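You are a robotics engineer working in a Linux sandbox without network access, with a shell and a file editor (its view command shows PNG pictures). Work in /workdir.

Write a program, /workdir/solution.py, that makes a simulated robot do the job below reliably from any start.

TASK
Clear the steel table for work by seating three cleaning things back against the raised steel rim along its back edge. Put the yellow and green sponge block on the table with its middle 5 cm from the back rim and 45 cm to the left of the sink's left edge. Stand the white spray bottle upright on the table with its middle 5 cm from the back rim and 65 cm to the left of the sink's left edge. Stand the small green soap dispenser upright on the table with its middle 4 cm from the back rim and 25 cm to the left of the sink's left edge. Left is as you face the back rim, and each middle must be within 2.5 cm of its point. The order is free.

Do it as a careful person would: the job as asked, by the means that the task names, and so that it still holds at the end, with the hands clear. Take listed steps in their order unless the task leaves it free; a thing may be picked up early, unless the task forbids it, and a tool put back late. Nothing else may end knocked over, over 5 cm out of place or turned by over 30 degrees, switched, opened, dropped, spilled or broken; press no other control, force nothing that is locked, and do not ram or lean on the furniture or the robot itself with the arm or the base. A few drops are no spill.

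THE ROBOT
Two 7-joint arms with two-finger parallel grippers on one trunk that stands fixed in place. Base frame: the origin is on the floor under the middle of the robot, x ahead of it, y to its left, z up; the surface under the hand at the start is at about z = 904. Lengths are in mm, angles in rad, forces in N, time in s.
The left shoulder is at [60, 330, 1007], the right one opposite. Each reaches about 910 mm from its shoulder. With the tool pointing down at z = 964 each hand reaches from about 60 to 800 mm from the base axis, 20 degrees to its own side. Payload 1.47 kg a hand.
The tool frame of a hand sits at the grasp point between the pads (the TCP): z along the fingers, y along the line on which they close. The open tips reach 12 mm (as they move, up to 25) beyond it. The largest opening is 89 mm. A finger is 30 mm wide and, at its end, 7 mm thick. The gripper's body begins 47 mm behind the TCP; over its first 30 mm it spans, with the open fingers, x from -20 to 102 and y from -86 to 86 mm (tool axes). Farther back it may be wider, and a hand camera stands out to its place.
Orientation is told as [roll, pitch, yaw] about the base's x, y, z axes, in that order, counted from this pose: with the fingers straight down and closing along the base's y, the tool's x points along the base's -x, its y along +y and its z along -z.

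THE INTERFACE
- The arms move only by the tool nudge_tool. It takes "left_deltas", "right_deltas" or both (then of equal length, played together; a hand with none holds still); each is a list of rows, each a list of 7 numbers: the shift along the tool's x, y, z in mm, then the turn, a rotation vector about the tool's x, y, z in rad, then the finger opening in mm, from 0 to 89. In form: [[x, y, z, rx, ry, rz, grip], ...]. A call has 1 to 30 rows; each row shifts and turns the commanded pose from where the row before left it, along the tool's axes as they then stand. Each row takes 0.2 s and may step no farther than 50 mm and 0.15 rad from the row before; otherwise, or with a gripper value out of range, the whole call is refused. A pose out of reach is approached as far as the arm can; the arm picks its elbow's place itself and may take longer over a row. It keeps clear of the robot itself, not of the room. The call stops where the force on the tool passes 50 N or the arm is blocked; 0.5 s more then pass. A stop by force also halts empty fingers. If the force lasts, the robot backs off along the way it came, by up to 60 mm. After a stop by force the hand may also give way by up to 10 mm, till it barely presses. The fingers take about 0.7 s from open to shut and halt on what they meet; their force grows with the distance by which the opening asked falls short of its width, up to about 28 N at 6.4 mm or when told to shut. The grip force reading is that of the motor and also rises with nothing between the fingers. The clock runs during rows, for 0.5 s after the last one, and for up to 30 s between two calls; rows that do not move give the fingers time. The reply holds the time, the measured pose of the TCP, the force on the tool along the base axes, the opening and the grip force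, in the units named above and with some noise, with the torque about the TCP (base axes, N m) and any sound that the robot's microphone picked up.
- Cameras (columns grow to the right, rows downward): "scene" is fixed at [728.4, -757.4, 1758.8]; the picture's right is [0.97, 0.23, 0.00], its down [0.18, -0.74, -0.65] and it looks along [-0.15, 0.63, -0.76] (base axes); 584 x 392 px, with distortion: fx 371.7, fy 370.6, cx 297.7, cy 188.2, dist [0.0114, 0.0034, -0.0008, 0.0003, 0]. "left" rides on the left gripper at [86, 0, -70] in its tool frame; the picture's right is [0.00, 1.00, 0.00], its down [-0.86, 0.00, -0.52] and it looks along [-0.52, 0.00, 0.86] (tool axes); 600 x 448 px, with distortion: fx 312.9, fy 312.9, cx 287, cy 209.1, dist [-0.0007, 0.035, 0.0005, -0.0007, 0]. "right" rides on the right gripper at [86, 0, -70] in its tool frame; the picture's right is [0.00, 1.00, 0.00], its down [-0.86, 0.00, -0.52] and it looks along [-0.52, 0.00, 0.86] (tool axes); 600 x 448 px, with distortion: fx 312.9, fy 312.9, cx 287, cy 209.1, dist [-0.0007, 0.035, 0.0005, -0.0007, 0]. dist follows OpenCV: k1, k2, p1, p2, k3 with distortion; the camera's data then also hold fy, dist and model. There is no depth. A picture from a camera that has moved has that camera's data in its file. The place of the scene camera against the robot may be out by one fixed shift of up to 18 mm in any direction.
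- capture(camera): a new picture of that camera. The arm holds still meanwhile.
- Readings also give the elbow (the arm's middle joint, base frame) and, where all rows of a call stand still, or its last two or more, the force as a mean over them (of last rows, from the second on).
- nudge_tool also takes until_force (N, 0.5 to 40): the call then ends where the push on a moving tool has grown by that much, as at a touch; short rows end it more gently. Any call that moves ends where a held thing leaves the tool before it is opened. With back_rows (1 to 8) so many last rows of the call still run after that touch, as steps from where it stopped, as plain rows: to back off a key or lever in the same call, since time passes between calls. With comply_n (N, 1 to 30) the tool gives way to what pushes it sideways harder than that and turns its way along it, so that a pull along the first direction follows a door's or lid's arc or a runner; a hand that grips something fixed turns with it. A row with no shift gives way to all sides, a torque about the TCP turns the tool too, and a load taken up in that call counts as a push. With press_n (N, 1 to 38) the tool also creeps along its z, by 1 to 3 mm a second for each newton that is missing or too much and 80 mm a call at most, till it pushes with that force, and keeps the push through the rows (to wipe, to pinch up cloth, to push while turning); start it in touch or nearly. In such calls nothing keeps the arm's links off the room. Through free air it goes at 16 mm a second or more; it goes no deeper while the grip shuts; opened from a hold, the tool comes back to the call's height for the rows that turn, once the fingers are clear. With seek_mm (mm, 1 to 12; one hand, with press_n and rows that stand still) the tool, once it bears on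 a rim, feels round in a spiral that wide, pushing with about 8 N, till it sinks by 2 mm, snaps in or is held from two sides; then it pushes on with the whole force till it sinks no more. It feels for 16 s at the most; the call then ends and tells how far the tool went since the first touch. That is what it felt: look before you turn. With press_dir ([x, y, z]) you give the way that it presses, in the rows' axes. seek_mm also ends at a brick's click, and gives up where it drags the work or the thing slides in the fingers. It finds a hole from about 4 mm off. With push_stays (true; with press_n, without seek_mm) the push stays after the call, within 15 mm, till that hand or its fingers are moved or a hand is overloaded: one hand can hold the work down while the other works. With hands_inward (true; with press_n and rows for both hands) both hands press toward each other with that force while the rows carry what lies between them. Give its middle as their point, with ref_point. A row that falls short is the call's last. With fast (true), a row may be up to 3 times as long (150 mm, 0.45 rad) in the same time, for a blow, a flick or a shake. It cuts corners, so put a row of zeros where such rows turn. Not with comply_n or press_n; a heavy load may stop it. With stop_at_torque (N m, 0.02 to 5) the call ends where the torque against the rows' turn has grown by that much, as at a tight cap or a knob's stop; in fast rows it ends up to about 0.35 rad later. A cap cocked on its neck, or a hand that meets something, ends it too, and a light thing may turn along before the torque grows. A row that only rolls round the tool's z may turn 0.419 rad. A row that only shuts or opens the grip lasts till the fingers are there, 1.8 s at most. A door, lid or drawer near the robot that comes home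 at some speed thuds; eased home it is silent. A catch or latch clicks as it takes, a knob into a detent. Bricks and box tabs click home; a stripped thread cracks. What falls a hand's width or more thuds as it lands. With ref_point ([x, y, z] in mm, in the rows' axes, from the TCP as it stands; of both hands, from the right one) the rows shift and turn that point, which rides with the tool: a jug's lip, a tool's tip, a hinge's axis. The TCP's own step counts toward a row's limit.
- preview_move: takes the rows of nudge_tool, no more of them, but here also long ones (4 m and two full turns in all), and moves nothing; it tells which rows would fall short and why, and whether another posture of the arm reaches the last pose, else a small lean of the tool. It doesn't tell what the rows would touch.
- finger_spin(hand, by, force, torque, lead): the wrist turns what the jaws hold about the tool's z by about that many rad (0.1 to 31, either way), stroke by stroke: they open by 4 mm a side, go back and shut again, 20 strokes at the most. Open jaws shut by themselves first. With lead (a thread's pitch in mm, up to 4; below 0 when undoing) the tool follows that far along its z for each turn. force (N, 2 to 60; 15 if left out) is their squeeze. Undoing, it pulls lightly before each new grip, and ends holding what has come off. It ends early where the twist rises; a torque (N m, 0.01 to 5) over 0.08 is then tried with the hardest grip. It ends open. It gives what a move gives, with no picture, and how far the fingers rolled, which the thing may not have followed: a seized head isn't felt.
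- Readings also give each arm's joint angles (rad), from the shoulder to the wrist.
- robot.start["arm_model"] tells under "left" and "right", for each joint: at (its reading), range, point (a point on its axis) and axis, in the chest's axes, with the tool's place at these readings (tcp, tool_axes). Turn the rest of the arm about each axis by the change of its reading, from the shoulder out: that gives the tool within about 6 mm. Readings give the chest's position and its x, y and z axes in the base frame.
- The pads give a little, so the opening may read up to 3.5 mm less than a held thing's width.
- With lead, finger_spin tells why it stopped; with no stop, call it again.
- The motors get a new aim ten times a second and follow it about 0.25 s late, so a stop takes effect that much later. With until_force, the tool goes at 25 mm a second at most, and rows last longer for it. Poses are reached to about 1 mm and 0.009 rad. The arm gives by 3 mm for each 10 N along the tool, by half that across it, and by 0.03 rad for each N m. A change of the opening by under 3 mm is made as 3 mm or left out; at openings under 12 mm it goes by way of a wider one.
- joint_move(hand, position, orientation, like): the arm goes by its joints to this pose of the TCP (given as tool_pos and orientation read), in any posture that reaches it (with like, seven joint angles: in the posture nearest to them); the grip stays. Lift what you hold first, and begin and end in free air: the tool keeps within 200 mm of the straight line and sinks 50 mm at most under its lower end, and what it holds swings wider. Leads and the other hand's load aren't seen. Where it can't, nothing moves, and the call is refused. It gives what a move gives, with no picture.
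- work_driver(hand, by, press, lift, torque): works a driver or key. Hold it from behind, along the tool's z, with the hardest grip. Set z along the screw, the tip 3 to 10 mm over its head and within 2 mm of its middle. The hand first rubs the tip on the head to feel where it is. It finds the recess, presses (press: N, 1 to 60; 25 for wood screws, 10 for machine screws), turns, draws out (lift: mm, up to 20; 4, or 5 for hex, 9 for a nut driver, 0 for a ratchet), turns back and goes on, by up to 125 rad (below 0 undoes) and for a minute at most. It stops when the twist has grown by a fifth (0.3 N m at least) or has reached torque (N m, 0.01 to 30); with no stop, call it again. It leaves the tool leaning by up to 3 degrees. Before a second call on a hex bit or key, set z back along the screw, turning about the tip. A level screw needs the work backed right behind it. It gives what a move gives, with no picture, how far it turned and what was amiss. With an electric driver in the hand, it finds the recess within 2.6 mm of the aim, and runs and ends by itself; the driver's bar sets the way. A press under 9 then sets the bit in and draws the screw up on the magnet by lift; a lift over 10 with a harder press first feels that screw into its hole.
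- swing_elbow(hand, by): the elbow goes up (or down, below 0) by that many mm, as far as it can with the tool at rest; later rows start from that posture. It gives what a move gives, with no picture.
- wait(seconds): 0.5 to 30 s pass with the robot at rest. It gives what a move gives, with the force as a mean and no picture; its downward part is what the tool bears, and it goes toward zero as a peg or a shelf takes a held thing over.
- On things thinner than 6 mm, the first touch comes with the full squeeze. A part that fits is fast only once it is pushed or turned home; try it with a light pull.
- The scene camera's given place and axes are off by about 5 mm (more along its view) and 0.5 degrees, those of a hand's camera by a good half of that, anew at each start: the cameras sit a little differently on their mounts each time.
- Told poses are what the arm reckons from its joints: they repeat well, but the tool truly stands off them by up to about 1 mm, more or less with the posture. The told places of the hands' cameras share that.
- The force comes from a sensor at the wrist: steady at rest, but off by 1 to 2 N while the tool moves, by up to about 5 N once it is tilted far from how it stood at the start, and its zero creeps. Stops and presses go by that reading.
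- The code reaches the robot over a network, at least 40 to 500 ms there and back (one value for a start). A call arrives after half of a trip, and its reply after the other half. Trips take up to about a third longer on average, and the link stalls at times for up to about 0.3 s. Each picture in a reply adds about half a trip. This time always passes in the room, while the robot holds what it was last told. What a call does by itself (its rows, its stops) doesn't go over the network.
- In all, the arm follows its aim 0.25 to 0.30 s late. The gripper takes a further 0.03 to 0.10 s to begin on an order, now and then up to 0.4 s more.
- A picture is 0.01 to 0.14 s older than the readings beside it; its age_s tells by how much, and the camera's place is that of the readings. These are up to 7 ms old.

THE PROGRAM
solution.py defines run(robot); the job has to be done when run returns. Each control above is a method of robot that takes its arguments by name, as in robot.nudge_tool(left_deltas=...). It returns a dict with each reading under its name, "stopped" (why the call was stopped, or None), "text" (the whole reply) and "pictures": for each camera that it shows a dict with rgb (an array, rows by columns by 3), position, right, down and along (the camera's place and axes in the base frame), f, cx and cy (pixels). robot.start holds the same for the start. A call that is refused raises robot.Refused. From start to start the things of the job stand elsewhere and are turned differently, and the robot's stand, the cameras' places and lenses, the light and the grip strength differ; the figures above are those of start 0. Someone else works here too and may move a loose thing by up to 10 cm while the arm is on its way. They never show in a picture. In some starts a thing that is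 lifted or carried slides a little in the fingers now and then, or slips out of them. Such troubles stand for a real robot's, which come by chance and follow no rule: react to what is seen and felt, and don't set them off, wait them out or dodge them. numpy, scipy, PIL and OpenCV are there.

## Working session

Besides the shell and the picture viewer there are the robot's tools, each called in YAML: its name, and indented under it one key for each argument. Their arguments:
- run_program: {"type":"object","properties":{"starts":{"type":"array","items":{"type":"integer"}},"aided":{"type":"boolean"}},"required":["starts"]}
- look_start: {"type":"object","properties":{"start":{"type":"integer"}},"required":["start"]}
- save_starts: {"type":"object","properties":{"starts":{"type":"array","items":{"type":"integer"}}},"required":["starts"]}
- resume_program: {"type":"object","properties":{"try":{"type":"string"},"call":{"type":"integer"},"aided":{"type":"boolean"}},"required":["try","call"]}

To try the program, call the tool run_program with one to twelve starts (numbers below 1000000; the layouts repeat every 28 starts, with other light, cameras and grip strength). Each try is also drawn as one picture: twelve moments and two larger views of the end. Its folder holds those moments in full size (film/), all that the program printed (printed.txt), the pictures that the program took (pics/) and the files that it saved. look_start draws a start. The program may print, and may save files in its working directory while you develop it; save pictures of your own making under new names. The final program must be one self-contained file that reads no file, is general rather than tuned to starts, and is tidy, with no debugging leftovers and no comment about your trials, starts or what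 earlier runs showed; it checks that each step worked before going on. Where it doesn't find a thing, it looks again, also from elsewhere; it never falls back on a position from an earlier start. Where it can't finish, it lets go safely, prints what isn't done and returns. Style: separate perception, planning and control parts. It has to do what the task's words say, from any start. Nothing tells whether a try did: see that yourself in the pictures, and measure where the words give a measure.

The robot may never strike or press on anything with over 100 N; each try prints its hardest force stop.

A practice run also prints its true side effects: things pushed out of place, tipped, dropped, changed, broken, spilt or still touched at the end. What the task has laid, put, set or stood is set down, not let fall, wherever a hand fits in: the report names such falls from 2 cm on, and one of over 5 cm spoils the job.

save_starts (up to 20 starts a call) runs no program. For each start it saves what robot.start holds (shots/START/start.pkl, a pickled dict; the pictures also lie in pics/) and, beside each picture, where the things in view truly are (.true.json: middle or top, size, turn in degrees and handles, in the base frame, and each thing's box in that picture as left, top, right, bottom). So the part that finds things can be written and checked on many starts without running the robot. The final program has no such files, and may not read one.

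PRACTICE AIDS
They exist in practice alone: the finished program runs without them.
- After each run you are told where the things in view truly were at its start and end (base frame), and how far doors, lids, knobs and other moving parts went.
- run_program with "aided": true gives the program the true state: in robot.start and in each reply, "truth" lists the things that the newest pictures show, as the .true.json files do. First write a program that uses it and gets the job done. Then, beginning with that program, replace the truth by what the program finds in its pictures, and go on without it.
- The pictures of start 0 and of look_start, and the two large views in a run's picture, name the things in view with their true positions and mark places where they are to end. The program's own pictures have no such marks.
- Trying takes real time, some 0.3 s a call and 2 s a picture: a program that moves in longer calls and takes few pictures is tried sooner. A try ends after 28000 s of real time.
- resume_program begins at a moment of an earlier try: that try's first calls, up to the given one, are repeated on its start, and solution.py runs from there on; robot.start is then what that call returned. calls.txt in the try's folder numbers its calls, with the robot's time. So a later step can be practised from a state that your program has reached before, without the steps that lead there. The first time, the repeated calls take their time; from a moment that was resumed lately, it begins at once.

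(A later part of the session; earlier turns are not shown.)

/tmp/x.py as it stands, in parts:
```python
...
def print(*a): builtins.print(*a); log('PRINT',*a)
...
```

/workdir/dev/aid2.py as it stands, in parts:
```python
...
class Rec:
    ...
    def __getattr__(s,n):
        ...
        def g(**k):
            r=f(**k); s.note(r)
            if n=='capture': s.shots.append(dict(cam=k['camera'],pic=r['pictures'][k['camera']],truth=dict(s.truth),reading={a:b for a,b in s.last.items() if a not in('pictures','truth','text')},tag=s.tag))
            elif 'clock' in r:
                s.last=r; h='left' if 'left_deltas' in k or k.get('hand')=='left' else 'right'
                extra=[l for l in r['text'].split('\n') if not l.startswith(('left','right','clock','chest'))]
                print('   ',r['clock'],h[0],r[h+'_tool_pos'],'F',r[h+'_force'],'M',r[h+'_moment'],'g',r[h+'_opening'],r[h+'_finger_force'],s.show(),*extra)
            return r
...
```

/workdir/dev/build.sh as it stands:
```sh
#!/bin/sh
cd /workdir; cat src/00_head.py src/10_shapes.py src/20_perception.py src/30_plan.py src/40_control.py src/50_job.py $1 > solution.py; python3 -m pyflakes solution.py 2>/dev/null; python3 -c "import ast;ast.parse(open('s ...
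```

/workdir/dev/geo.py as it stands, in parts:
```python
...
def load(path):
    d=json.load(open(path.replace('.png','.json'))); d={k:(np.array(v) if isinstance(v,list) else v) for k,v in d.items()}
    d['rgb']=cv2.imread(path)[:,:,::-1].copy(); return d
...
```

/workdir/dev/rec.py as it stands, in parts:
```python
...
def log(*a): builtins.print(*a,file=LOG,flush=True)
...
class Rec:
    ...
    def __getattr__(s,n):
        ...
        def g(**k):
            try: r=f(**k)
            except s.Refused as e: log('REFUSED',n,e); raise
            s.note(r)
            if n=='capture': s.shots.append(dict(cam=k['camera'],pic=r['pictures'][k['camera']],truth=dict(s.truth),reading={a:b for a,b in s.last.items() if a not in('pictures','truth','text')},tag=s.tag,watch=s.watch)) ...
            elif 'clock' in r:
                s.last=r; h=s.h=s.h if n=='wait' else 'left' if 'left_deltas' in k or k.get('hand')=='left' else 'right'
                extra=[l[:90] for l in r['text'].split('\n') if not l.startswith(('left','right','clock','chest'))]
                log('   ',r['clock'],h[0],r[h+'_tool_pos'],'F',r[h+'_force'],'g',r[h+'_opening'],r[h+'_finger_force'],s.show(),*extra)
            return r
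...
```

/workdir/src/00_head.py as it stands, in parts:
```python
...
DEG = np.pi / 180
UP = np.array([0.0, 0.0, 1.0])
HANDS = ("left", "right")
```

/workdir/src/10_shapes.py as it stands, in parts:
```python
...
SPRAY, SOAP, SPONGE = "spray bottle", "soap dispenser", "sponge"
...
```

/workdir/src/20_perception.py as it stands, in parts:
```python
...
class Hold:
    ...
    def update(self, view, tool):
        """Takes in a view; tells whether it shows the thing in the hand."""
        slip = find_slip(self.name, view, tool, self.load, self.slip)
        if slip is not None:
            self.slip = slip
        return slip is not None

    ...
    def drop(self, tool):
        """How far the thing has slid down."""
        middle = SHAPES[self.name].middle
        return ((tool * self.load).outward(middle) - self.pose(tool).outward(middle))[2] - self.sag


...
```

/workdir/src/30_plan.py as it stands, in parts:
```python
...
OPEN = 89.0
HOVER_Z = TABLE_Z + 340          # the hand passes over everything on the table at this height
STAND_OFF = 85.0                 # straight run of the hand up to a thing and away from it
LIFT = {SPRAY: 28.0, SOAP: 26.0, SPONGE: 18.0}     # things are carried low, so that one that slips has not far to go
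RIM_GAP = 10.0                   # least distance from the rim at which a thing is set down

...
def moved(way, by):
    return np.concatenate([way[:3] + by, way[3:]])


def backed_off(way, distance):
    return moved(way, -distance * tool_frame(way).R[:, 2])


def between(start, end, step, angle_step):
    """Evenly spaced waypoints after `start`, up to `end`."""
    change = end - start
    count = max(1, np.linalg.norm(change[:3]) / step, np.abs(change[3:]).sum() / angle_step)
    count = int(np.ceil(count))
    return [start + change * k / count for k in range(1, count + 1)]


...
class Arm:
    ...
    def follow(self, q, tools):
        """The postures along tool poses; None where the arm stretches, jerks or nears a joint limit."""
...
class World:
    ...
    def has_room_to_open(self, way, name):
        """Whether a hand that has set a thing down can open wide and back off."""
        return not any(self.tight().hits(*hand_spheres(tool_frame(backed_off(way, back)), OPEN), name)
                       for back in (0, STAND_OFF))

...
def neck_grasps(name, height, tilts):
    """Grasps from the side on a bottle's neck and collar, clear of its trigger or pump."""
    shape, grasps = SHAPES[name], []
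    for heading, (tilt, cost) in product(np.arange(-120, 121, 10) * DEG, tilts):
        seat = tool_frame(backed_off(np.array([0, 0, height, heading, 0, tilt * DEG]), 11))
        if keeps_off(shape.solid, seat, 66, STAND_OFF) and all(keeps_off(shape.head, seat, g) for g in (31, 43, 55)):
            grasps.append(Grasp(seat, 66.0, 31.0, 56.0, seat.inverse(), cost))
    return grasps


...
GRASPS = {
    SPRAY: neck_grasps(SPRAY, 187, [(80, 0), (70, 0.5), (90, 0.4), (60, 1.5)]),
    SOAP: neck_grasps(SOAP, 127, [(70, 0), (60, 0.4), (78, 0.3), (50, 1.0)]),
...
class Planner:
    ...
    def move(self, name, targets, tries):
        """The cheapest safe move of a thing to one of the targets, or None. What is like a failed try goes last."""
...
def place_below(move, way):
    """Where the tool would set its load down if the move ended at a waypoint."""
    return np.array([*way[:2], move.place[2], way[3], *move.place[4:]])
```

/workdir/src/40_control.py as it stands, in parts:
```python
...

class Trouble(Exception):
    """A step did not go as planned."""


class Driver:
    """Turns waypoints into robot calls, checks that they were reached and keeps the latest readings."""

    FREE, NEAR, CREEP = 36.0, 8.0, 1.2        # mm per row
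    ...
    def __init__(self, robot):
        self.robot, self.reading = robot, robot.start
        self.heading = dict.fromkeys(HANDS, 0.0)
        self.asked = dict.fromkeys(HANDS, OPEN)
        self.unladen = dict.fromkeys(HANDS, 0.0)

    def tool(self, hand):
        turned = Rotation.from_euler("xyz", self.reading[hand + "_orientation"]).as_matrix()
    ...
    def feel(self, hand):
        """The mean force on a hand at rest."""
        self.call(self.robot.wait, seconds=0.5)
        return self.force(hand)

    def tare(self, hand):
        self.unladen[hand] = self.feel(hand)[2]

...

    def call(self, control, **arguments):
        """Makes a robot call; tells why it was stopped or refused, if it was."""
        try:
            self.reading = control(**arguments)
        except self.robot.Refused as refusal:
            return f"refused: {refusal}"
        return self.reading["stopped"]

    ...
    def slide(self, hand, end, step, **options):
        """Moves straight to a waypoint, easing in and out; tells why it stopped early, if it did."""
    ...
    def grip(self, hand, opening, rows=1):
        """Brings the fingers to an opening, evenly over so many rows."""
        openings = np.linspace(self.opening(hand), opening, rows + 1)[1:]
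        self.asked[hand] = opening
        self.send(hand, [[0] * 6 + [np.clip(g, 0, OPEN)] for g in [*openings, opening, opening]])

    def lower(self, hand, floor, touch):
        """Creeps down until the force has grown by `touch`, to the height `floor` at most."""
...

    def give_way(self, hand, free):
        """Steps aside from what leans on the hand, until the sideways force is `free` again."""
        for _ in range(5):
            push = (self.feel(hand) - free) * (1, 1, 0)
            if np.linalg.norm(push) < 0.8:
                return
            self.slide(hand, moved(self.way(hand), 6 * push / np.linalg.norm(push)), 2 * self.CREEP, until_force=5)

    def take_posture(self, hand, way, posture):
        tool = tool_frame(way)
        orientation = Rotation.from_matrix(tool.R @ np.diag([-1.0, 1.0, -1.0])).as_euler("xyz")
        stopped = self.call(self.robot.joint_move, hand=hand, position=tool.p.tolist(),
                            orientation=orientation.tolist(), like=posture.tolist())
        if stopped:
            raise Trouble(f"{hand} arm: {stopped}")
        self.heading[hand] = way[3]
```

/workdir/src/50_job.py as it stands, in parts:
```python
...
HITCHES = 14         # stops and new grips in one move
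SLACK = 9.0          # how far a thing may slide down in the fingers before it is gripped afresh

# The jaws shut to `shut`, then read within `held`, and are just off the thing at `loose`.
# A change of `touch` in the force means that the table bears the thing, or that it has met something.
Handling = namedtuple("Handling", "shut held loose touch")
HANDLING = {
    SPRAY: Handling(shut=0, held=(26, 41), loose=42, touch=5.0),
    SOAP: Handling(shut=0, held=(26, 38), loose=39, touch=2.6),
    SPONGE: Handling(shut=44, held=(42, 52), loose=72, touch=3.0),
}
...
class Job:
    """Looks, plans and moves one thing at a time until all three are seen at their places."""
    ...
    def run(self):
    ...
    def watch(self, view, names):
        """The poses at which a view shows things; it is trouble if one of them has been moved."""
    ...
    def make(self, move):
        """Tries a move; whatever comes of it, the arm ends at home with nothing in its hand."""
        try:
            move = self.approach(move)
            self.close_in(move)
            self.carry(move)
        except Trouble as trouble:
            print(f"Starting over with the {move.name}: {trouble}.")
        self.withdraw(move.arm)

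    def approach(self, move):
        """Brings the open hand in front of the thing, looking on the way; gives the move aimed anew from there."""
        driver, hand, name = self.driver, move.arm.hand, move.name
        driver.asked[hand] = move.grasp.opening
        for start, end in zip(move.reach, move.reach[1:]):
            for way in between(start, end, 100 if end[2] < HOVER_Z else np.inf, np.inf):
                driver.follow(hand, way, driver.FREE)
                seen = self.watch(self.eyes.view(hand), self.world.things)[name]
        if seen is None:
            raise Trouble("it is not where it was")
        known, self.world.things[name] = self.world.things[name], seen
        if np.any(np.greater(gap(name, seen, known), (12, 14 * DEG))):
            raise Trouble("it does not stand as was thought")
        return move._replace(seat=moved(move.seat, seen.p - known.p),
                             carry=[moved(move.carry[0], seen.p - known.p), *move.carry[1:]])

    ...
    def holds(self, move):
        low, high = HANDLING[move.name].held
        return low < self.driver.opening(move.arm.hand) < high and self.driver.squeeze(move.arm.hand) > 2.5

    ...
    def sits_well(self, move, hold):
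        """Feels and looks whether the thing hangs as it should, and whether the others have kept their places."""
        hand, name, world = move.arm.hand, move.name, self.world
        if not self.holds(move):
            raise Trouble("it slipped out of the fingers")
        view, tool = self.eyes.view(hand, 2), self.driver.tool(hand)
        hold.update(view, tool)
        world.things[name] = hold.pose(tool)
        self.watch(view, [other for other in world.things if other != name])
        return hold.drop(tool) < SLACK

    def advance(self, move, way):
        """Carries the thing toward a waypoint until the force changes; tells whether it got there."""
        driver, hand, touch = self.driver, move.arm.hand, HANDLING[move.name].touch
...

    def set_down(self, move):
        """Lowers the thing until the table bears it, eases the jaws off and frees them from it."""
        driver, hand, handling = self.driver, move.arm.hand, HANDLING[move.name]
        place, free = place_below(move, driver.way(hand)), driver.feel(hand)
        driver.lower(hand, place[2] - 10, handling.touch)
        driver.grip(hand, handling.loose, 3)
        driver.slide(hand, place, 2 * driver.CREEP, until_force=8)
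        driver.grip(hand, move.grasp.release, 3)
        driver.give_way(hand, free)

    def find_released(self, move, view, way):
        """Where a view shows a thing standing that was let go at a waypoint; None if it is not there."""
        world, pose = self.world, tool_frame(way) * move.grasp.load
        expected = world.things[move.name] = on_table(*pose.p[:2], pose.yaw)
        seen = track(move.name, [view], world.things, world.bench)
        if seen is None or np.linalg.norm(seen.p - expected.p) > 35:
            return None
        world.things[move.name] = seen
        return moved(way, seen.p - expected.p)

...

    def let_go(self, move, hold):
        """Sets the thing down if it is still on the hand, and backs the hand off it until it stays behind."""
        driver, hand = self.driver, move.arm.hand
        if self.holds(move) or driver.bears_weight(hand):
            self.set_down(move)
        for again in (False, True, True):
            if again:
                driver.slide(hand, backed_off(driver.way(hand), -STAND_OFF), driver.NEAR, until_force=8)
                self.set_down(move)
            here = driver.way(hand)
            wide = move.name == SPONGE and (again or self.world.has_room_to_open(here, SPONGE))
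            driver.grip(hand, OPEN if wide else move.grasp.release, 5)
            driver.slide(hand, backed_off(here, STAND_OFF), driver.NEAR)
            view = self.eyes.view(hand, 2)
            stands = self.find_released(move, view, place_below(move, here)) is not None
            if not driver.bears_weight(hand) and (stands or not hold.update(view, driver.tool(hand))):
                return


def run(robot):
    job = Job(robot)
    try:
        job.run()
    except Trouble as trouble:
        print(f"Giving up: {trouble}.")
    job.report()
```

run_program:
  starts: [70,68,52]
  aided: true

```text
start 70: the program ran to its end; ended at 114 s after 69 calls; force stops 0; side effects: none; picture: runs/021_start70/film.png
truly, at the start (base frame, mm): sponge middle [304.0, 72.0, 920.0]; steel table top top [490.0, 230.0, 904.0], turned -90.0 degrees; spray bottle middle [303.0, 620.0, 1039.0], turned -90.0 degrees; soap dispenser middle [329.0, -76.0, 972.0], turned -90.0 degrees; soap dispenser pump middle [329.0, -66.0, 1062.0], slid to -0.0 (shut 0.0, open 13.0); red jar lid middle [202.0, 550.0, 907.0], turned -90.0 degrees
truly, at the end (base frame, mm): sponge middle [304.0, 72.0, 920.0]; steel table top top [490.0, 230.0, 904.0], turned -90.0 degrees; spray bottle middle [303.0, 621.0, 1039.0], turned -89.0 degrees; soap dispenser middle [329.0, -76.0, 972.0], turned -90.0 degrees; spray bottle trigger middle [302.0, 657.0, 1129.0], turned to -0.0 degrees (shut 0.0, open 20.0); red jar lid middle [202.0, 550.0, 907.0], turned -90.0 degrees; tap spout middle [632.0, -464.0, 1200.0], turned to 0.0 degrees (shut 0.0, open 140.0); can opener head middle [95.0, 793.0, 917.0], slid to -0.0 (shut 0.0, open 100.0); sink plug middle [711.0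, 637.0, 918.0], turned -90.0 degrees; soap dispenser pump middle [329.0, -66.0, 1062.0], slid to -0.0 (shut 0.0, open 13.0); can opener crank middle [3.0, 793.0, 1017.0], turned to 0.0 degrees (shut 0.0, open 360.0)
truly, parts that move: soap dispenser pump slides from 0 (shut) to 13 (open) mm: -0 at the start, -0 to -0 on the way, -0 at the end; tap spout turns from 0 (shut) to 140 (open) degrees: 0 at the start, 0 to 0 on the way, 0 at the end; soap bottle flip lid turns from 0 (shut) to 165 (open) degrees: 152 at the start, 152 to 152 on the way, 152 at the end; spray bottle trigger turns from 0 (shut) to 20 (open) degrees: -0 at the start, -0 to -0 on the way, -0 at the end; can opener head slides from 0 (shut) to 100 (open) mm: -0 at the start, -0 to -0 on the way, -0 at the end; can opener crank turns from 0 (shut) to 360 (open) degrees: 0 at the start, 0 to 0 on the way, 0 at the end

start 68: the program ran to its end; ended at 122 s after 70 calls; force stops 0; side effects: none; picture: runs/021_start68/film.png
truly, at the start (base frame, mm): sponge middle [311.0, 4.0, 920.0]; steel table top top [540.0, -20.0, 904.0], turned -90.0 degrees; spray bottle middle [400.0, 356.0, 1039.0], turned -90.0 degrees; soap dispenser middle [411.0, -174.0, 972.0], turned -90.0 degrees; spray bottle trigger middle [400.0, 392.0, 1129.0], turned to -0.0 degrees (shut 0.0, open 20.0); soap dispenser pump middle [411.0, -164.0, 1062.0], slid to -0.0 (shut 0.0, open 13.0); red jar lid middle [319.0, 300.0, 907.0], turned -90.0 degrees
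truly, at the end (base frame, mm): sponge middle [311.0, 4.0, 920.0]; steel table top top [540.0, -20.0, 904.0], turned -90.0 degrees; spray bottle middle [401.0, 356.0, 1039.0], turned -92.0 degrees; soap dispenser middle [411.0, -174.0, 972.0], turned -90.0 degrees; red jar lid middle [319.0, 300.0, 907.0], turned -90.0 degrees; silver roller arm middle [189.0, 543.0, 962.0], slid to -0.0 (shut 0.0, open 3.0); soap dispenser pump middle [411.0, -164.0, 1062.0], slid to -0.0 (shut 0.0, open 13.0); can opener head middle [145.0, 543.0, 917.0], slid to -0.0 (shut 0.0, open 100.0); can opener crank middle [53.0, 543.0, 1017.0], turned to 0.0 degrees (shut 0.0, open 360.0); sink plug middle [761.0, 387.0, 918.0], turned -90.0 degrees
truly, parts that move: spray bottle trigger turns from 0 (shut) to 20 (open) degrees: -0 at the start, -0 to -0 on the way, -0 at the end; soap dispenser pump slides from 0 (shut) to 13 (open) mm: -0 at the start, -0 to -0 on the way, -0 at the end; can opener head slides from 0 (shut) to 100 (open) mm: -0 at the start, -0 to -0 on the way, -0 at the end; can opener crank turns from 0 (shut) to 360 (open) degrees: 0 at the start, 0 to 0 on the way, 0 at the end; silver drive wheel turns from 0 (shut) to 360 (open) degrees: 0 at the start, 0 to 0 on the way, 0 at the end; silver roller arm slides from 0 (shut) to 3 (open) mm: -0 at the start, -0 to -0 on the way, -0 at the end

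start 52: the program ran to its end; ended at 141 s after 71 calls; force stops 0; side effects: spray is still touched; picture: runs/021_start52/film.png
truly, at the start (base frame, mm): sponge middle [442.0, -296.0, 920.0]; steel table top top [490.0, -70.0, 904.0], turned -90.0 degrees; spray bottle middle [618.0, -37.0, 1039.0], turned -90.0 degrees; soap dispenser middle [703.0, -259.0, 972.0], turned -90.0 degrees; red jar lid middle [446.0, 250.0, 907.0], turned -90.0 degrees; soap dispenser pump middle [703.0, -249.0, 1062.0], slid to -0.0 (shut 0.0, open 13.0)
truly, at the end (base frame, mm): sponge middle [442.0, -296.0, 920.0]; steel table top top [490.0, -70.0, 904.0], turned -90.0 degrees; spray bottle middle [562.0, -61.0, 1038.0], turned -85.0 degrees; soap dispenser middle [703.0, -259.0, 972.0], turned -90.0 degrees; spray bottle trigger middle [522.0, -44.0, 1125.0], turned to -0.0 degrees (shut 0.0, open 20.0); soap dispenser pump middle [703.0, -249.0, 1062.0], slid to -0.0 (shut 0.0, open 13.0); red jar lid middle [446.0, 250.0, 907.0], turned -90.0 degrees
truly, parts that move: soap dispenser pump slides from 0 (shut) to 13 (open) mm: -0 at the start, -0 to -0 on the way, -0 at the end; spray bottle trigger turns from 0 (shut) to 20 (open) degrees: -0 at the start, -0 to -0 on the way, -0 at the end
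```

```bash
cd /workdir && for s in 70 68 52; do grep -E "PROF|heading rel|^MOVE" runs/021_start$s/log.txt; done; tail -42 runs/021_start52/log.txt | cut -c1-150
```

```text
MOVE spray bottle left seat [ 306.5  610.3 1092.9] [111.5   0.   80. ] place [ 773.8  397.1 1092.9] [70.  0. 80.] miss 1
heading rel [20.  0. 80.]
PROF 200 32.4 [0.6 0.5 0. ]
PROF 196 32.4 [ 0.8  0.4 -0.4]
PROF 193 32.4 [ 0.5  0.1 -0.1]
PROF 190 31.2 [ 0.2  0.4 -0.1]
PROF 187 32.9 [0.1 0.2 0.2]
PROF 184 34.1 [-0.1  0.2  0. ]
PROF 180 36.5 [-0.4 -0.5  0.1]
PROF 175 38.9 [-0.8 -0.2 -0.2]
PROF 170 42.0 [ 0.8  0.4 -0.2]
PROF 160 46.3 [ 0.  -0.4 -0.3]
MOVE spray bottle left seat [ 397.5  342.6 1092.9] [70.  0. 80.] place [ 820.5  156.9 1092.9] [30.  0. 80.] miss 1
heading rel [-20.   0.  80.]
PROF 200 32.3 [-1.4  0.1  0. ]
PROF 196 32.3 [-1.2 -0.2  0.1]
PROF 193 30.7 [-0.8 -0.1  0. ]
PROF 190 31.7 [-1.  -0.2 -0.2]
PROF 187 33.3 [-1.2 -0.1  0.1]
PROF 184 34.9 [-1.4 -0.3  0.3]
PROF 180 36.8 [-2.3 -0.1  0.3]
PROF 175 39.7 [-1.6 -0.1  0.3]
PROF 170 41.9 [-1.5  0.1  0.2]
PROF 160 46.1 [-2.2  0.4  1.2]
MOVE spray bottle left seat [ 610.6  -46.1 1092.9] [28.5  0.  80. ] place [ 773.5  100.3 1092.9] [30.  0. 80.] miss 0
heading rel [-60.   0.  80.]
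PROF 200 32.9 [-0.2  0.8 -1.7]
PROF 196 32.9 [-1.4  2.9  1.1]
PROF 193 31.2 [-0.9  3.  -0.7]
PROF 190 33.6 [-1.2  3.3  1.2]
PROF 187 36.4 [-1.1  3.2  0.5]
PROF 184 38.9 [-1.1  2.9  0.9]
PROF 180 42.4 [-1.5  3.1  1.2]
PROF 175 47.5 [-0.7  2.9 -1.2]
PROF 170 51.1 [-1.1  3.2  0.7]
PROF 160 56.9 [-2.   4.1  4.5]
heading rel [-60.   0.  80.]
    85.3 l [612.1, -43.8, 1105.0] F [-0.5, 1.3, -5.8] g 66.0 0.1 ([616.0, -26.0, 1044.0], -92.0, 9)
    88.9 l [612.6, -44.1, 1104.7] F [-0.2, 0.8, -1.7] g 32.9 23.2 ([627.0, -31.0, 1039.0], -93.0, 2)
PROF 200 32.9 [-0.2  0.8 -1.7]
    91.6 l [612.2, -43.3, 1106.0] F [-0.3, 1.5, -1.6] g 56.4 0.1 ([623.0, -31.0, 1039.0], -93.0, 0)
    92.6 l [610.7, -44.7, 1102.1] F [-0.1, 1.1, -1.6] g 56.4 0.0 ([623.0, -31.0, 1039.0], -93.0, 0)
    95.0 l [611.8, -44.1, 1102.7] F [-1.4, 2.9, 1.1] g 32.9 23.2 ([626.0, -32.0, 1039.0], -93.0, 1)
PROF 196 32.9 [-1.4  2.9  1.1]
    96.9 l [611.6, -44.7, 1101.8] F [-0.7, 0.9, -1.7] g 55.9 0.1 ([623.0, -31.0, 1039.0], -93.0, 0)
    98.0 l [610.9, -44.0, 1098.8] F [-0.2, 1.0, -1.6] g 55.9 0.0 ([623.0, -31.0, 1039.0], -93.0, 0)
    100.2 l [610.9, -43.4, 1099.6] F [-0.9, 3.0, -0.7] g 31.2 21.8 ([625.0, -32.0, 1039.0], -93.0, 1)
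PROF 193 31.2 [-0.9  3.  -0.7]
    101.9 l [610.9, -44.4, 1099.3] F [-0.2, 1.1, -1.5] g 55.9 0.1 ([623.0, -31.0, 1039.0], -93.0, 0)
    103.0 l [612.2, -43.8, 1095.8] F [-0.5, 1.0, -1.3] g 55.9 0.0 ([623.0, -31.0, 1039.0], -93.0, 0)
    105.5 l [612.2, -43.2, 1096.6] F [-1.2, 3.3, 1.2] g 33.6 22.4 ([625.0, -33.0, 1039.0], -93.0, 1)
PROF 190 33.6 [-1.2  3.3  1.2]
    107.1 l [612.0, -43.9, 1095.6] F [-0.5, 1.0, -1.6] g 55.9 0.1 ([623.0, -31.0, 1039.0], -93.0, 0)
    108.2 l [611.0, -43.7, 1092.8] F [-0.2, 1.3, -2.0] g 55.9 0.1 ([623.0, -31.0, 1039.0], -93.0, 0)
    110.5 l [610.9, -43.5, 1093.3] F [-1.1, 3.2, 0.5] g 36.4 22.5 ([625.0, -32.0, 1039.0], -93.0, 1)
PROF 187 36.4 [-1.1  3.2  0.5]
    112.3 l [611.4, -43.9, 1092.6] F [-0.5, 1.3, -1.6] g 55.9 0.0 ([623.0, -31.0, 1039.0], -93.0, 0)
    113.4 l [611.4, -43.8, 1090.1] F [-0.3, 1.0, -1.4] g 55.9 0.1 ([623.0, -31.0, 1039.0], -93.0, 0)
    115.5 l [611.5, -43.4, 1091.0] F [-1.1, 2.9, 0.9] g 38.9 22.4 ([625.0, -32.0, 1039.0], -93.0, 1)
PROF 184 38.9 [-1.1  2.9  0.9]
    117.2 l [611.8, -44.2, 1090.0] F [-0.4, 1.3, -1.6] g 56.4 0.0 ([623.0, -31.0, 1039.0], -93.0, 0)
    118.3 l [611.5, -43.9, 1086.1] F [-0.6, 1.2, -1.4] g 56.4 0.1 ([623.0, -31.0, 1039.0], -93.0, 0)
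    120.6 l [611.5, -43.3, 1087.3] F [-1.5, 3.1, 1.2] g 42.4 22.5 ([625.0, -33.0, 1039.0], -93.0, 1)
PROF 180 42.4 [-1.5  3.1  1.2]
    122.2 l [611.2, -43.7, 1086.1] F [-0.1, 0.9, -1.5] g 55.9 0.1 ([623.0, -31.0, 1039.0], -93.0, 0)
    123.3 l [611.1, -43.8, 1080.4] F [-0.2, 1.1, -1.5] g 55.9 0.0 ([623.0, -31.0, 1039.0], -93.0, 0)
    125.5 l [611.3, -43.4, 1081.3] F [-0.7, 2.9, -1.2] g 47.5 22.5 ([625.0, -33.0, 1039.0], -93.0, 1)
PROF 175 47.5 [-0.7  2.9 -1.2]
    127.2 l [611.3, -44.6, 1080.6] F [-0.5, 1.0, -1.9] g 55.9 0.0 ([624.0, -32.0, 1039.0], -93.0, 0)
    128.4 l [611.7, -43.4, 1076.5] F [-0.5, 1.0, -1.4] g 55.9 0.0 ([624.0, -32.0, 1039.0], -93.0, 0)
    130.7 l [611.5, -42.9, 1077.0] F [-1.1, 3.2, 0.7] g 51.1 22.7 ([625.0, -33.0, 1039.0], -93.0, 1)
PROF 170 51.1 [-1.1  3.2  0.7]
    132.3 l [611.2, -43.7, 1075.8] F [-1.0, 2.3, -1.8] g 55.9 1.0 ([624.0, -32.0, 1039.0], -93.0, 0)
    133.6 l [611.9, -42.1, 1070.1] F [-2.0, 4.9, 4.7] g 56.9 2.3 ([625.0, -32.0, 1039.0], -93.0, 1)
    135.7 l [612.7, -42.5, 1070.2] F [-2.0, 4.1, 4.5] g 56.9 22.1 ([626.0, -33.0, 1039.0], -93.0, 1)
PROF 160 56.9 [-2.   4.1  4.5]
    137.8 l [612.4, -42.1, 1070.2] F [-1.3, 2.2, -1.3] g 56.9 2.7 ([625.0, -32.0, 1039.0], -93.0, 1)
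    141.2 l [538.2, -83.6, 1081.3] F [-0.7, 1.8, -2.2] g 55.6 1.0 ([562.0, -61.0, 1038.0], -85.0, 28)
```

```bash
cd /workdir && sed -i 's/neck_grasps(SPRAY, 187,/neck_grasps(SPRAY, 195,/' src/30_plan.py && cat > dev/mom2.py <<'E'
import sys,glob,pickle,numpy as np
from scipy.spatial.transform import Rotation
np.set_printoptions(precision=1,suppress=True,linewidth=200)
def tool(r,h): return np.array(r[h+'_tool_pos']),Rotation.from_euler('xyz',r[h+'_orientation']).as_matrix()@np.diag([-1.,1,-1])
rows=[]
for d in sorted(glob.glob('runs/01[6-9]*')+glob.glob('runs/020*')):
    st,shots=pickle.load(open(d+'/shots.pkl','rb'))
    for i,s in enumerate(shots):
        if not s['watch'] or not s['watch'].startswith(sys.argv[1]): continue
        r,h=s['reading'],s['cam']; p,R=tool(r,h); M=np.array(r[h+'_moment']); F=np.array(r[h+'_force'])
        if s['tag']=='take': M0,F0,R0=M,F,R
        if s['tag']=='carry':
            t=s['truth'][s['watch']]; dF=F-F0
            if dF[2]>-float(sys.argv[2]): continue
            hd=np.arctan2(R[1,2],R[0,2]); h0=np.arctan2(R0[1,2],R0[0,2])
            out=[]
            yaw=np.radians(t['yaw']+180); c,sn=np.cos(yaw),np.sin(yaw); H=np.array([[c,sn],[-sn,c]])
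            neck=(p+11*R[:,2])[:2]
            for dM in (M-M0,M-R@R0.T@M0):
                com=p[:2]+np.array([-dM[1],dM[0]])/-float(sys.argv[3])*-1000*-1
                com=p[:2]+np.array([dM[1],-dM[0]])/float(sys.argv[3])*1000
                out+=list(H@(com-neck))
            rows.append([abs((hd-h0+np.pi)%(2*np.pi)-np.pi)*57.3,t['tilt'],dF[2],*out,*(H@(t['centre'][:2]-neck))])
            if t['tilt']>4: print(d,i,np.array(rows[-1]))
r=np.array(rows)
for lo,hi in((0,3),(3,25),(25,60),(60,200)):
    k=r[(r[:,0]>=lo)&(r[:,0]<hi)&(r[:,1]<3)]
    print(lo,hi,len(k),k.mean(0)[2:],k.std(0)[2:])
E
python3 dev/mom2.py spr 6 7.7; python3 dev/mom2.py soa 2 3.0
```

```text
runs/016_start32 14 [  0.2  14.   -8.4 -31.1  24.2 -31.1  24.2 -16.7  12.1]
runs/018_start41 15 [  0.5   9.   -8.  -24.8   6.2 -24.6   6.2 -13.4   4.2]
runs/020_start64 14 [  0.1  14.   -8.1 -32.6  17.5 -32.6  17.5 -18.3  12. ]
runs/020_start64 17 [  0.2   8.   -8.6 -14.9  26.8 -14.9  26.8  -7.   13.3]
runs/020_start64 18 [  0.2   8.   -8.1 -11.2  18.9 -11.3  18.9  -6.8  13.6]
runs/020_start64 19 [ 0.1  8.  -8.  -8.8 14.9 -8.8 14.9 -6.3 13.6]
runs/020_start64 20 [  0.2   8.   -8.1 -11.1  21.5 -11.2  21.5  -7.   13.9]
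runs/020_start64 30 [  0.    7.   -7.4 -13.4   5.7 -13.4   5.7 -11.3   9.9]
runs/020_start64 33 [  0.1  13.   -7.4 -26.2   4.2 -26.2   4.2 -17.9  10.6]
0 3 126 [-8.   0.9 -0.   0.9 -0.   2.5  0.4] [0.3 4.2 5.5 4.2 5.5 2.3 3.2]
3 25 112 [-7.9  0.7 -0.9  0.4 -0.2  2.2  0.3] [0.3 5.  3.6 4.7 2.9 1.7 1.5]
25 60 58 [-7.9  5.4 -2.  -0.2 -1.9  1.3 -0.1] [ 0.5 13.6 14.3 10.2  4.7  1.6  0.9]
60 200 0 [nan nan nan nan nan nan nan] [nan nan nan nan nan nan nan]
runs/016_start36 27 [ 0.5  8.  -2.7  7.2 14.2  7.6 14.2  4.1  6.8]
runs/016_start36 28 [ 0.5  9.  -3.  10.2 17.8 10.4 17.8  3.6  6.3]
runs/016_start36 29 [ 1.1  8.  -2.6 14.7  4.6 15.4  4.6  5.4  7.5]
runs/016_start36 30 [ 1.6  8.  -2.4  1.7 -3.1  2.7 -3.3  4.6  6.8]
runs/016_start36 31 [ 2.3  9.  -2.5 11.1  7.4 12.2  7.2  3.9  7.4]
runs/016_start36 41 [  0.    5.   -2.7   5.6 -13.2   5.7 -13.    5.1   1. ]
runs/016_start36 42 [  0.    5.   -2.8   2.3 -13.3   2.4 -13.1   4.6   0.5]
runs/016_start36 43 [  0.    5.   -2.6  12.1 -10.   12.4 -10.2   4.5   0.6]
runs/018_start32 26 [ 0.   5.  -2.7 -7.2  3.6 -7.2  3.6  4.3  2.4]
runs/020_start69 30 [ 0.2  6.  -2.6 12.3 -2.5 12.1 -2.4  6.5  1.3]
runs/020_start70 48 [ 0.1 11.  -3.   6.6 23.6  6.6 23.6  7.7 12.5]
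0 3 246 [-2.7 -1.9  0.9 -1.9  1.  -1.2  1. ] [0.2 7.6 8.  7.6 8.  1.2 1. ]
3 25 90 [-2.8 -3.4 -3.6 -4.3  2.6 -1.   0.1] [ 0.3  9.6 12.9  9.5  9.2  1.1  0.9]
25 60 22 [ -2.8   3.3 -15.2  -7.4  -7.7  -1.6  -0.6] [ 0.3 12.  11.5 14.4  6.9  0.8  0.7]
60 200 5 [ -3.   56.1  31.5 -16.5  -1.8  -0.2  -0.8] [ 0.6 18.6 11.6 16.5 13.9  0.4  0.4]/workdir/dev/mom2.py:28: RuntimeWarning: Mean of empty slice.
  print(lo,hi,len(k),k.mean(0)[2:],k.std(0)[2:])
numpy/_core/_methods.py:136: RuntimeWarning: invalid value encountered in divide
  ret = um.true_divide(
numpy/_core/_methods.py:222: RuntimeWarning: Degrees of freedom <= 0 for slice
  ret = _var(a, axis=axis, dtype=dtype, out=out, ddof=ddof,
numpy/_core/_methods.py:180: RuntimeWarning: invalid value encountered in divide
  arrmean = um.true_divide(arrmean, div, out=arrmean,
numpy/_core/_methods.py:211: RuntimeWarning: invalid value encountered in divide
  ret = um.true_divide(
```

```bash
cd /workdir && python3 - <<'E'
import re
p='src/40_control.py'; s=open(p).read()
s=s.replace('''class Trouble(Exception):
    """A step did not go as planned."""
''','''class Trouble(Exception):
    """A step did not go as planned."""


class Stuck(Exception):
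    """A hand can't be freed of its load, so it must not move on."""
''')
s=s.replace('''        self.unladen = dict.fromkeys(HANDS, 0.0)
''','''        self.unladen = dict.fromkeys(HANDS, 0.0)
        self.balanced = dict.fromkeys(HANDS, 0.0)
''')
old=s[s.index('    def tare(self, hand):'):s.index('    def call(self')]
new='''    def moment(self, hand):
        """The mean moment on a hand at rest (N mm, tool axes) about the place of a bottle's neck between its fingers."""
        force, axes = self.feel(hand), self.tool(hand).R
        return 1000 * np.array(self.reading[hand + "_moment"]) @ axes - np.cross(NECK_AHEAD * UP, force @ axes)

    def balance(self, hand):
        """Notes the moment on a hand that is empty or whose load hangs straight."""
        self.balanced[hand] = self.moment(hand)

    def tare(self, hand):
        self.balance(hand)
        self.unladen[hand] = self.force(hand)[2]

    def weight(self, hand):
        return self.unladen[hand] - self.feel(hand)[2]

    def bears_weight(self, hand):
        return self.weight(hand) > 1.5

    def weight_offset(self, hand, weight):
        """How far the weight on a hand has shifted sideways since it was in balance."""
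        return np.cross(self.tool(hand).R @ (self.moment(hand) - self.balanced[hand]), UP) / weight

'''
s=s.replace(old,new)
old=s[s.index('    def give_way(self'):s.index('    def take_posture')]
new='''    def give_way(self, hand, free):
        """Steps aside from what leans on the hand and sinks under what hangs on it; `free` is the force without either."""
        for _ in range(5):
            push = (self.feel(hand) - free) * (1, 1, 0)
            push = push * (np.linalg.norm(push) > 0.8) - UP * (self.unladen[hand] - self.force(hand)[2] > 1.5)
            if not push.any():
                return
            self.slide(hand, moved(self.way(hand), 6 * push / np.linalg.norm(push)), 2 * self.CREEP, until_force=5)

'''
s=s.replace(old,new)
open(p,'w').write(s)

p='src/30_plan.py'; s=open(p).read()
s=s.replace('''RIM_GAP = 10.0 ''','''NECK_AHEAD = 11.0                # a bottle's neck is held this far beyond the TCP
RIM_GAP = 10.0 ''')
s=s.replace("tilt * DEG]), 11))","tilt * DEG]), NECK_AHEAD))")
open(p,'w').write(s)

p='src/50_job.py'; s=open(p).read()
s=s.replace('''SLACK = 9.0          # how far a thing may slide down in the fingers before it is gripped afresh
''','''SLACK = 9.0          # how far a thing may slide down in the fingers before it is gripped afresh
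SPRAY_WEIGHT = 7.8   # N
SPRAY_SWING = 1.55   # how much farther than its weight the spray bottle's foot swings out from under its neck
''')
s=s.replace('''        self.watch(view, [other for other in world.things if other != name])
        return hold.drop(tool) < SLACK
''','''        self.watch(view, [other for other in world.things if other != name])
        if name == SPRAY and hold.drop(tool) < SLACK / 2:
            self.driver.balance(hand)
        return hold.drop(tool) < SLACK
''')
old=s[s.index('    def set_down(self'):s.index('    def find_released')]
new='''    def feel_swing(self, move):
        """How far the spray bottle's foot lies out from under its neck; it hangs askew when its head rests on a finger."""
        driver, hand = self.driver, move.arm.hand
        if self.holds(move) and driver.weight(hand) < 0.85 * SPRAY_WEIGHT:
            driver.slide(hand, moved(driver.way(hand), 15 * UP), driver.NEAR)
        if driver.weight(hand) < 0.85 * SPRAY_WEIGHT:
            return np.zeros(3)
        swing = SPRAY_SWING * driver.weight_offset(hand, SPRAY_WEIGHT)
        length = np.linalg.norm(swing)
        return swing * min(1, 70 / length) if length > 12 else np.zeros(3)

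    def set_down(self, move, sink=0.0):
        """Lowers the thing until the table bears it, eases the jaws off and follows it as it settles on its foot."""
        driver, hand, handling = self.driver, move.arm.hand, HANDLING[move.name]
        swing = self.feel_swing(move) if move.name == SPRAY else np.zeros(3)
        place, free = place_below(move, driver.way(hand)), driver.feel(hand)
        driver.lower(hand, place[2] - 10, handling.touch)
        driver.grip(hand, max(handling.loose, driver.asked[hand]), 3)
        driver.slide(hand, moved(place, swing - sink * UP), 2 * driver.CREEP, until_force=8)
        driver.grip(hand, move.grasp.release, 3)
        driver.give_way(hand, free)

''' 
s=s.replace(old,new)
old=s[s.index('    def let_go(self'):s.index('def run(robot)')]
new='''    def let_go(self, move, hold):
        """Sets the thing down if it is still on the hand, and backs the hand off it until it stays behind."""
        driver, hand = self.driver, move.arm.hand
        if self.holds(move) or driver.bears_weight(hand):
            self.set_down(move)
        for again in range(4):
            here = driver.way(hand)
            wide = move.name == SPONGE and (again or self.world.has_room_to_open(here, SPONGE))
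            driver.grip(hand, OPEN if wide else move.grasp.release, 5)
            driver.slide(hand, backed_off(here, STAND_OFF), driver.NEAR, until_force=10)
            view = self.eyes.view(hand, 2)
            stands = self.find_released(move, view, place_below(move, here)) is not None
            if not driver.bears_weight(hand) and (stands or not hold.update(view, driver.tool(hand))):
                return
            driver.slide(hand, np.r_[here[:2], driver.way(hand)[2:]], driver.NEAR, until_force=8)
            self.set_down(move, HANDLING[move.name].sink)
        raise Stuck(f"the {move.name} stands on the table but is caught on the {hand} hand")


'''
s=s.replace(old,new)
s=s.replace('''    except Trouble as trouble:
        print(f"Giving up''','''    except (Trouble, Stuck) as trouble:
        print(f"Giving up''')
s=s.replace('''# A change of `touch` in the force means that the table bears the thing, or that it has met something.
Handling = namedtuple("Handling", "shut held loose touch")''','''# A change of `touch` in the force means that the table bears the thing, or that it has met something.
# Open fingers on which it is caught may go down by `sink` to get out from under it.
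Handling = namedtuple("Handling", "shut held loose touch sink")''')
s=s.replace("touch=5.0)","touch=5.0, sink=20)").replace("touch=2.6)","touch=2.6, sink=6)").replace("touch=3.0)","touch=3.0, sink=0)")
s=s.replace('''            for way in between(start, end, 100 if end[2] < HOVER_Z else np.inf, np.inf):
                driver.follow(hand, way, driver.FREE)
''','''            low = end[2] < HOVER_Z
            for way in between(start, end, 100 if low else np.inf, np.inf):
                driver.follow(hand, way, driver.FREE, **({"until_force": 15} if low else {}))
''')
open(p,'w').write(s)
p='dev/rec.py'; s=open(p).read()
s=s.replace("""'F',r[h+'_force'],""","""'F',r[h+'_force'],'M',r[h+'_moment'],""")
s+='''
_fs=Job.feel_swing
def fs(self,move):
    r=_fs(self,move); log('   SWING',r,'raw',SPRAY_SWING*self.driver.weight_offset(move.arm.hand,SPRAY_WEIGHT)); return r
Job.feel_swing=fs
'''
open(p,'w').write(s)
E
dev/build.sh dev/rec.py
```

```text
1639 solution.py
```

run_program:
  starts: [52,68,70,64,41,32]
  aided: true

```text
start 52: the program ran to its end; ended at 395 s after 196 calls; force stops 0; side effects: none; picture: runs/022_start52/film.png
truly, at the start (base frame, mm): sponge middle [442.0, -296.0, 920.0]; steel table top top [490.0, -70.0, 904.0], turned -90.0 degrees; spray bottle middle [618.0, -37.0, 1039.0], turned -90.0 degrees; soap dispenser middle [703.0, -259.0, 972.0], turned -90.0 degrees; red jar lid middle [446.0, 250.0, 907.0], turned -90.0 degrees; soap dispenser pump middle [703.0, -249.0, 1062.0], slid to -0.0 (shut 0.0, open 13.0)
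truly, at the end (base frame, mm): sponge middle [774.0, -92.0, 920.0]; steel table top top [490.0, -70.0, 904.0], turned -90.0 degrees; spray bottle middle [780.0, 107.0, 1039.0], turned -89.0 degrees; soap dispenser middle [793.0, -292.0, 972.0], turned -88.0 degrees
truly, parts that move: soap dispenser pump slides from 0 (shut) to 13 (open) mm: -0 at the start, -0 to -0 on the way, -0 at the end; spray bottle trigger turns from 0 (shut) to 20 (open) degrees: -0 at the start, -0 to -0 on the way, -0 at the end; tap spout turns from 0 (shut) to 140 (open) degrees: 0 at the start, 0 to 0 on the way, 0 at the end

start 68: the program ran to its end; ended at 361 s after 190 calls; force stops 0; side effects: none; picture: runs/022_start68/film.png
truly, at the start (base frame, mm): sponge middle [311.0, 4.0, 920.0]; steel table top top [540.0, -20.0, 904.0], turned -90.0 degrees; spray bottle middle [400.0, 356.0, 1039.0], turned -90.0 degrees; soap dispenser middle [411.0, -174.0, 972.0], turned -90.0 degrees; spray bottle trigger middle [400.0, 392.0, 1129.0], turned to -0.0 degrees (shut 0.0, open 20.0); soap dispenser pump middle [411.0, -164.0, 1062.0], slid to -0.0 (shut 0.0, open 13.0); red jar lid middle [319.0, 300.0, 907.0], turned -90.0 degrees
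truly, at the end (base frame, mm): sponge middle [825.0, -38.0, 920.0]; steel table top top [540.0, -20.0, 904.0], turned -90.0 degrees; spray bottle middle [827.0, 162.0, 1039.0], turned -123.0 degrees; soap dispenser middle [838.0, -237.0, 972.0], turned -122.0 degrees
truly, parts that move: spray bottle trigger turns from 0 (shut) to 20 (open) degrees: -0 at the start, -0 to -0 on the way, -0 at the end; soap dispenser pump slides from 0 (shut) to 13 (open) mm: -0 at the start, -0 to -0 on the way, -0 at the end; can opener head slides from 0 (shut) to 100 (open) mm: -0 at the start, -0 to -0 on the way, -0 at the end; can opener crank turns from 0 (shut) to 360 (open) degrees: 0 at the start, 0 to 0 on the way, 0 at the end; silver drive wheel turns from 0 (shut) to 360 (open) degrees: 0 at the start, 0 to 0 on the way, 0 at the end; silver roller arm slides from 0 (shut) to 3 (open) mm: -0 at the start, -0 to -0 on the way, -0 at the end; tap spout turns from 0 (shut) to 140 (open) degrees: 0 at the start, 0 to 0 on the way, 0 at the end

start 70: the program ran to its end; ended at 321 s after 181 calls; force stops 0; side effects: none; picture: runs/022_start70/film.png
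truly, at the start (base frame, mm): sponge middle [304.0, 72.0, 920.0]; steel table top top [490.0, 230.0, 904.0], turned -90.0 degrees; spray bottle middle [303.0, 620.0, 1039.0], turned -90.0 degrees; soap dispenser middle [329.0, -76.0, 972.0], turned -90.0 degrees; soap dispenser pump middle [329.0, -66.0, 1062.0], slid to -0.0 (shut 0.0, open 13.0); red jar lid middle [202.0, 550.0, 907.0], turned -90.0 degrees
truly, at the end (base frame, mm): sponge middle [772.0, 211.0, 920.0]; steel table top top [490.0, 230.0, 904.0], turned -90.0 degrees; spray bottle middle [776.0, 409.0, 1039.0], turned -132.0 degrees; soap dispenser middle [790.0, 10.0, 972.0], turned -87.0 degrees; tap spout middle [632.0, -464.0, 1200.0], turned to 0.0 degrees (shut 0.0, open 140.0)
truly, parts that move: soap dispenser pump slides from 0 (shut) to 13 (open) mm: -0 at the start, -0 to -0 on the way, -0 at the end; tap spout turns from 0 (shut) to 140 (open) degrees: 0 at the start, 0 to 0 on the way, 0 at the end; soap bottle flip lid turns from 0 (shut) to 165 (open) degrees: 152 at the start, 152 to 152 on the way, 152 at the end; spray bottle trigger turns from 0 (shut) to 20 (open) degrees: -0 at the start, -0 to -0 on the way, -0 at the end; can opener head slides from 0 (shut) to 100 (open) mm: -0 at the start, -0 to -0 on the way, -0 at the end; can opener crank turns from 0 (shut) to 360 (open) degrees: 0 at the start, 0 to 0 on the way, 0 at the end; tap lever turns from 0 (shut) to 42 (open) degrees: 0 at the start, 0 to 0 on the way, 0 at the end

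start 64: the program ran to its end; ended at 298 s after 170 calls; force stops 0; side effects: none; picture: runs/022_start64/film.png
truly, at the start (base frame, mm): sponge middle [360.0, 94.0, 920.0]; steel table top top [490.0, -70.0, 904.0], turned -90.0 degrees; spray bottle middle [653.0, 152.0, 1039.0], turned -90.0 degrees; soap dispenser middle [652.0, -432.0, 972.0], turned -90.0 degrees; spray bottle trigger middle [653.0, 188.0, 1129.0], turned to -0.0 degrees (shut 0.0, open 20.0); red jar lid middle [470.0, 250.0, 907.0], turned -90.0 degrees; soap dispenser pump middle [652.0, -422.0, 1062.0], slid to -0.0 (shut 0.0, open 13.0)
truly, at the end (base frame, mm): sponge middle [774.0, -90.0, 920.0]; steel table top top [490.0, -70.0, 904.0], turned -90.0 degrees; spray bottle middle [780.0, 107.0, 1039.0], turned -90.0 degrees; soap dispenser middle [791.0, -291.0, 972.0], turned -86.0 degrees
truly, parts that move: spray bottle trigger turns from 0 (shut) to 20 (open) degrees: -0 at the start, -0 to -0 on the way, -0 at the end; soap dispenser pump slides from 0 (shut) to 13 (open) mm: -0 at the start, -0 to -0 on the way, -0 at the end; tap spout turns from 0 (shut) to 140 (open) degrees: 0 at the start, 0 to 0 on the way, 0 at the end; tap lever turns from 0 (shut) to 42 (open) degrees: 0 at the start, 0 to 0 on the way, 0 at the end; tap temperature knob turns from 0 (shut) to 90 (open) degrees: -0 at the start, -0 to -0 on the way, -0 at the end

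start 41: the program ran to its end; ended at 327 s after 165 calls; force stops 0; side effects: none; picture: runs/022_start41/film.png
truly, at the start (base frame, mm): sponge middle [442.0, -45.0, 920.0]; steel table top top [540.0, 80.0, 904.0], turned -90.0 degrees; spray bottle middle [532.0, 379.0, 1039.0], turned -90.0 degrees; soap dispenser middle [532.0, -298.0, 972.0], turned -90.0 degrees; soap dispenser pump middle [532.0, -288.0, 1062.0], slid to -0.0 (shut 0.0, open 13.0); spray bottle trigger middle [532.0, 416.0, 1129.0], turned to -0.0 degrees (shut 0.0, open 20.0); red jar lid middle [448.0, 327.0, 907.0], turned -90.0 degrees
truly, at the end (base frame, mm): sponge middle [826.0, 61.0, 920.0]; steel table top top [540.0, 80.0, 904.0], turned -90.0 degrees; spray bottle middle [832.0, 258.0, 1039.0], turned -100.0 degrees; soap dispenser middle [841.0, -141.0, 972.0], turned -100.0 degrees
truly, parts that move: soap dispenser pump slides from 0 (shut) to 13 (open) mm: -0 at the start, -0 to -0 on the way, -0 at the end; spray bottle trigger turns from 0 (shut) to 20 (open) degrees: -0 at the start, -0 to -0 on the way, -0 at the end; tap spout turns from 0 (shut) to 140 (open) degrees: 0 at the start, 0 to 0 on the way, 0 at the end; tap lever turns from 0 (shut) to 42 (open) degrees: 0 at the start, 0 to 0 on the way, 0 at the end; tap temperature knob turns from 0 (shut) to 90 (open) degrees: -0 at the start, -0 to -0 on the way, -0 at the end

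start 32: the program ran to its end; ended at 283 s after 149 calls; force stops 0; side effects: none; picture: runs/022_start32/film.png
truly, at the start (base frame, mm): sponge middle [542.0, 3.0, 920.0]; steel table top top [540.0, -20.0, 904.0], turned -90.0 degrees; spray bottle middle [722.0, 152.0, 1039.0], turned -90.0 degrees; soap dispenser middle [627.0, -228.0, 972.0], turned -90.0 degrees; soap dispenser pump middle [627.0, -218.0, 1062.0], slid to -0.0 (shut 0.0, open 13.0); red jar lid middle [621.0, 300.0, 907.0], turned -90.0 degrees
truly, at the end (base frame, mm): sponge middle [822.0, -41.0, 920.0]; steel table top top [540.0, -20.0, 904.0], turned -90.0 degrees; spray bottle middle [832.0, 160.0, 1039.0], turned -91.0 degrees; soap dispenser middle [839.0, -242.0, 972.0], turned -90.0 degrees
truly, parts that move: soap dispenser pump slides from 0 (shut) to 13 (open) mm: -0 at the start, -0 to -0 on the way, -0 at the end; spray bottle trigger turns from 0 (shut) to 20 (open) degrees: -0 at the start, -0 to -0 on the way, -0 at the end; tap spout turns from 0 (shut) to 140 (open) degrees: 0 at the start, 0 to 0 on the way, 0 at the end
```

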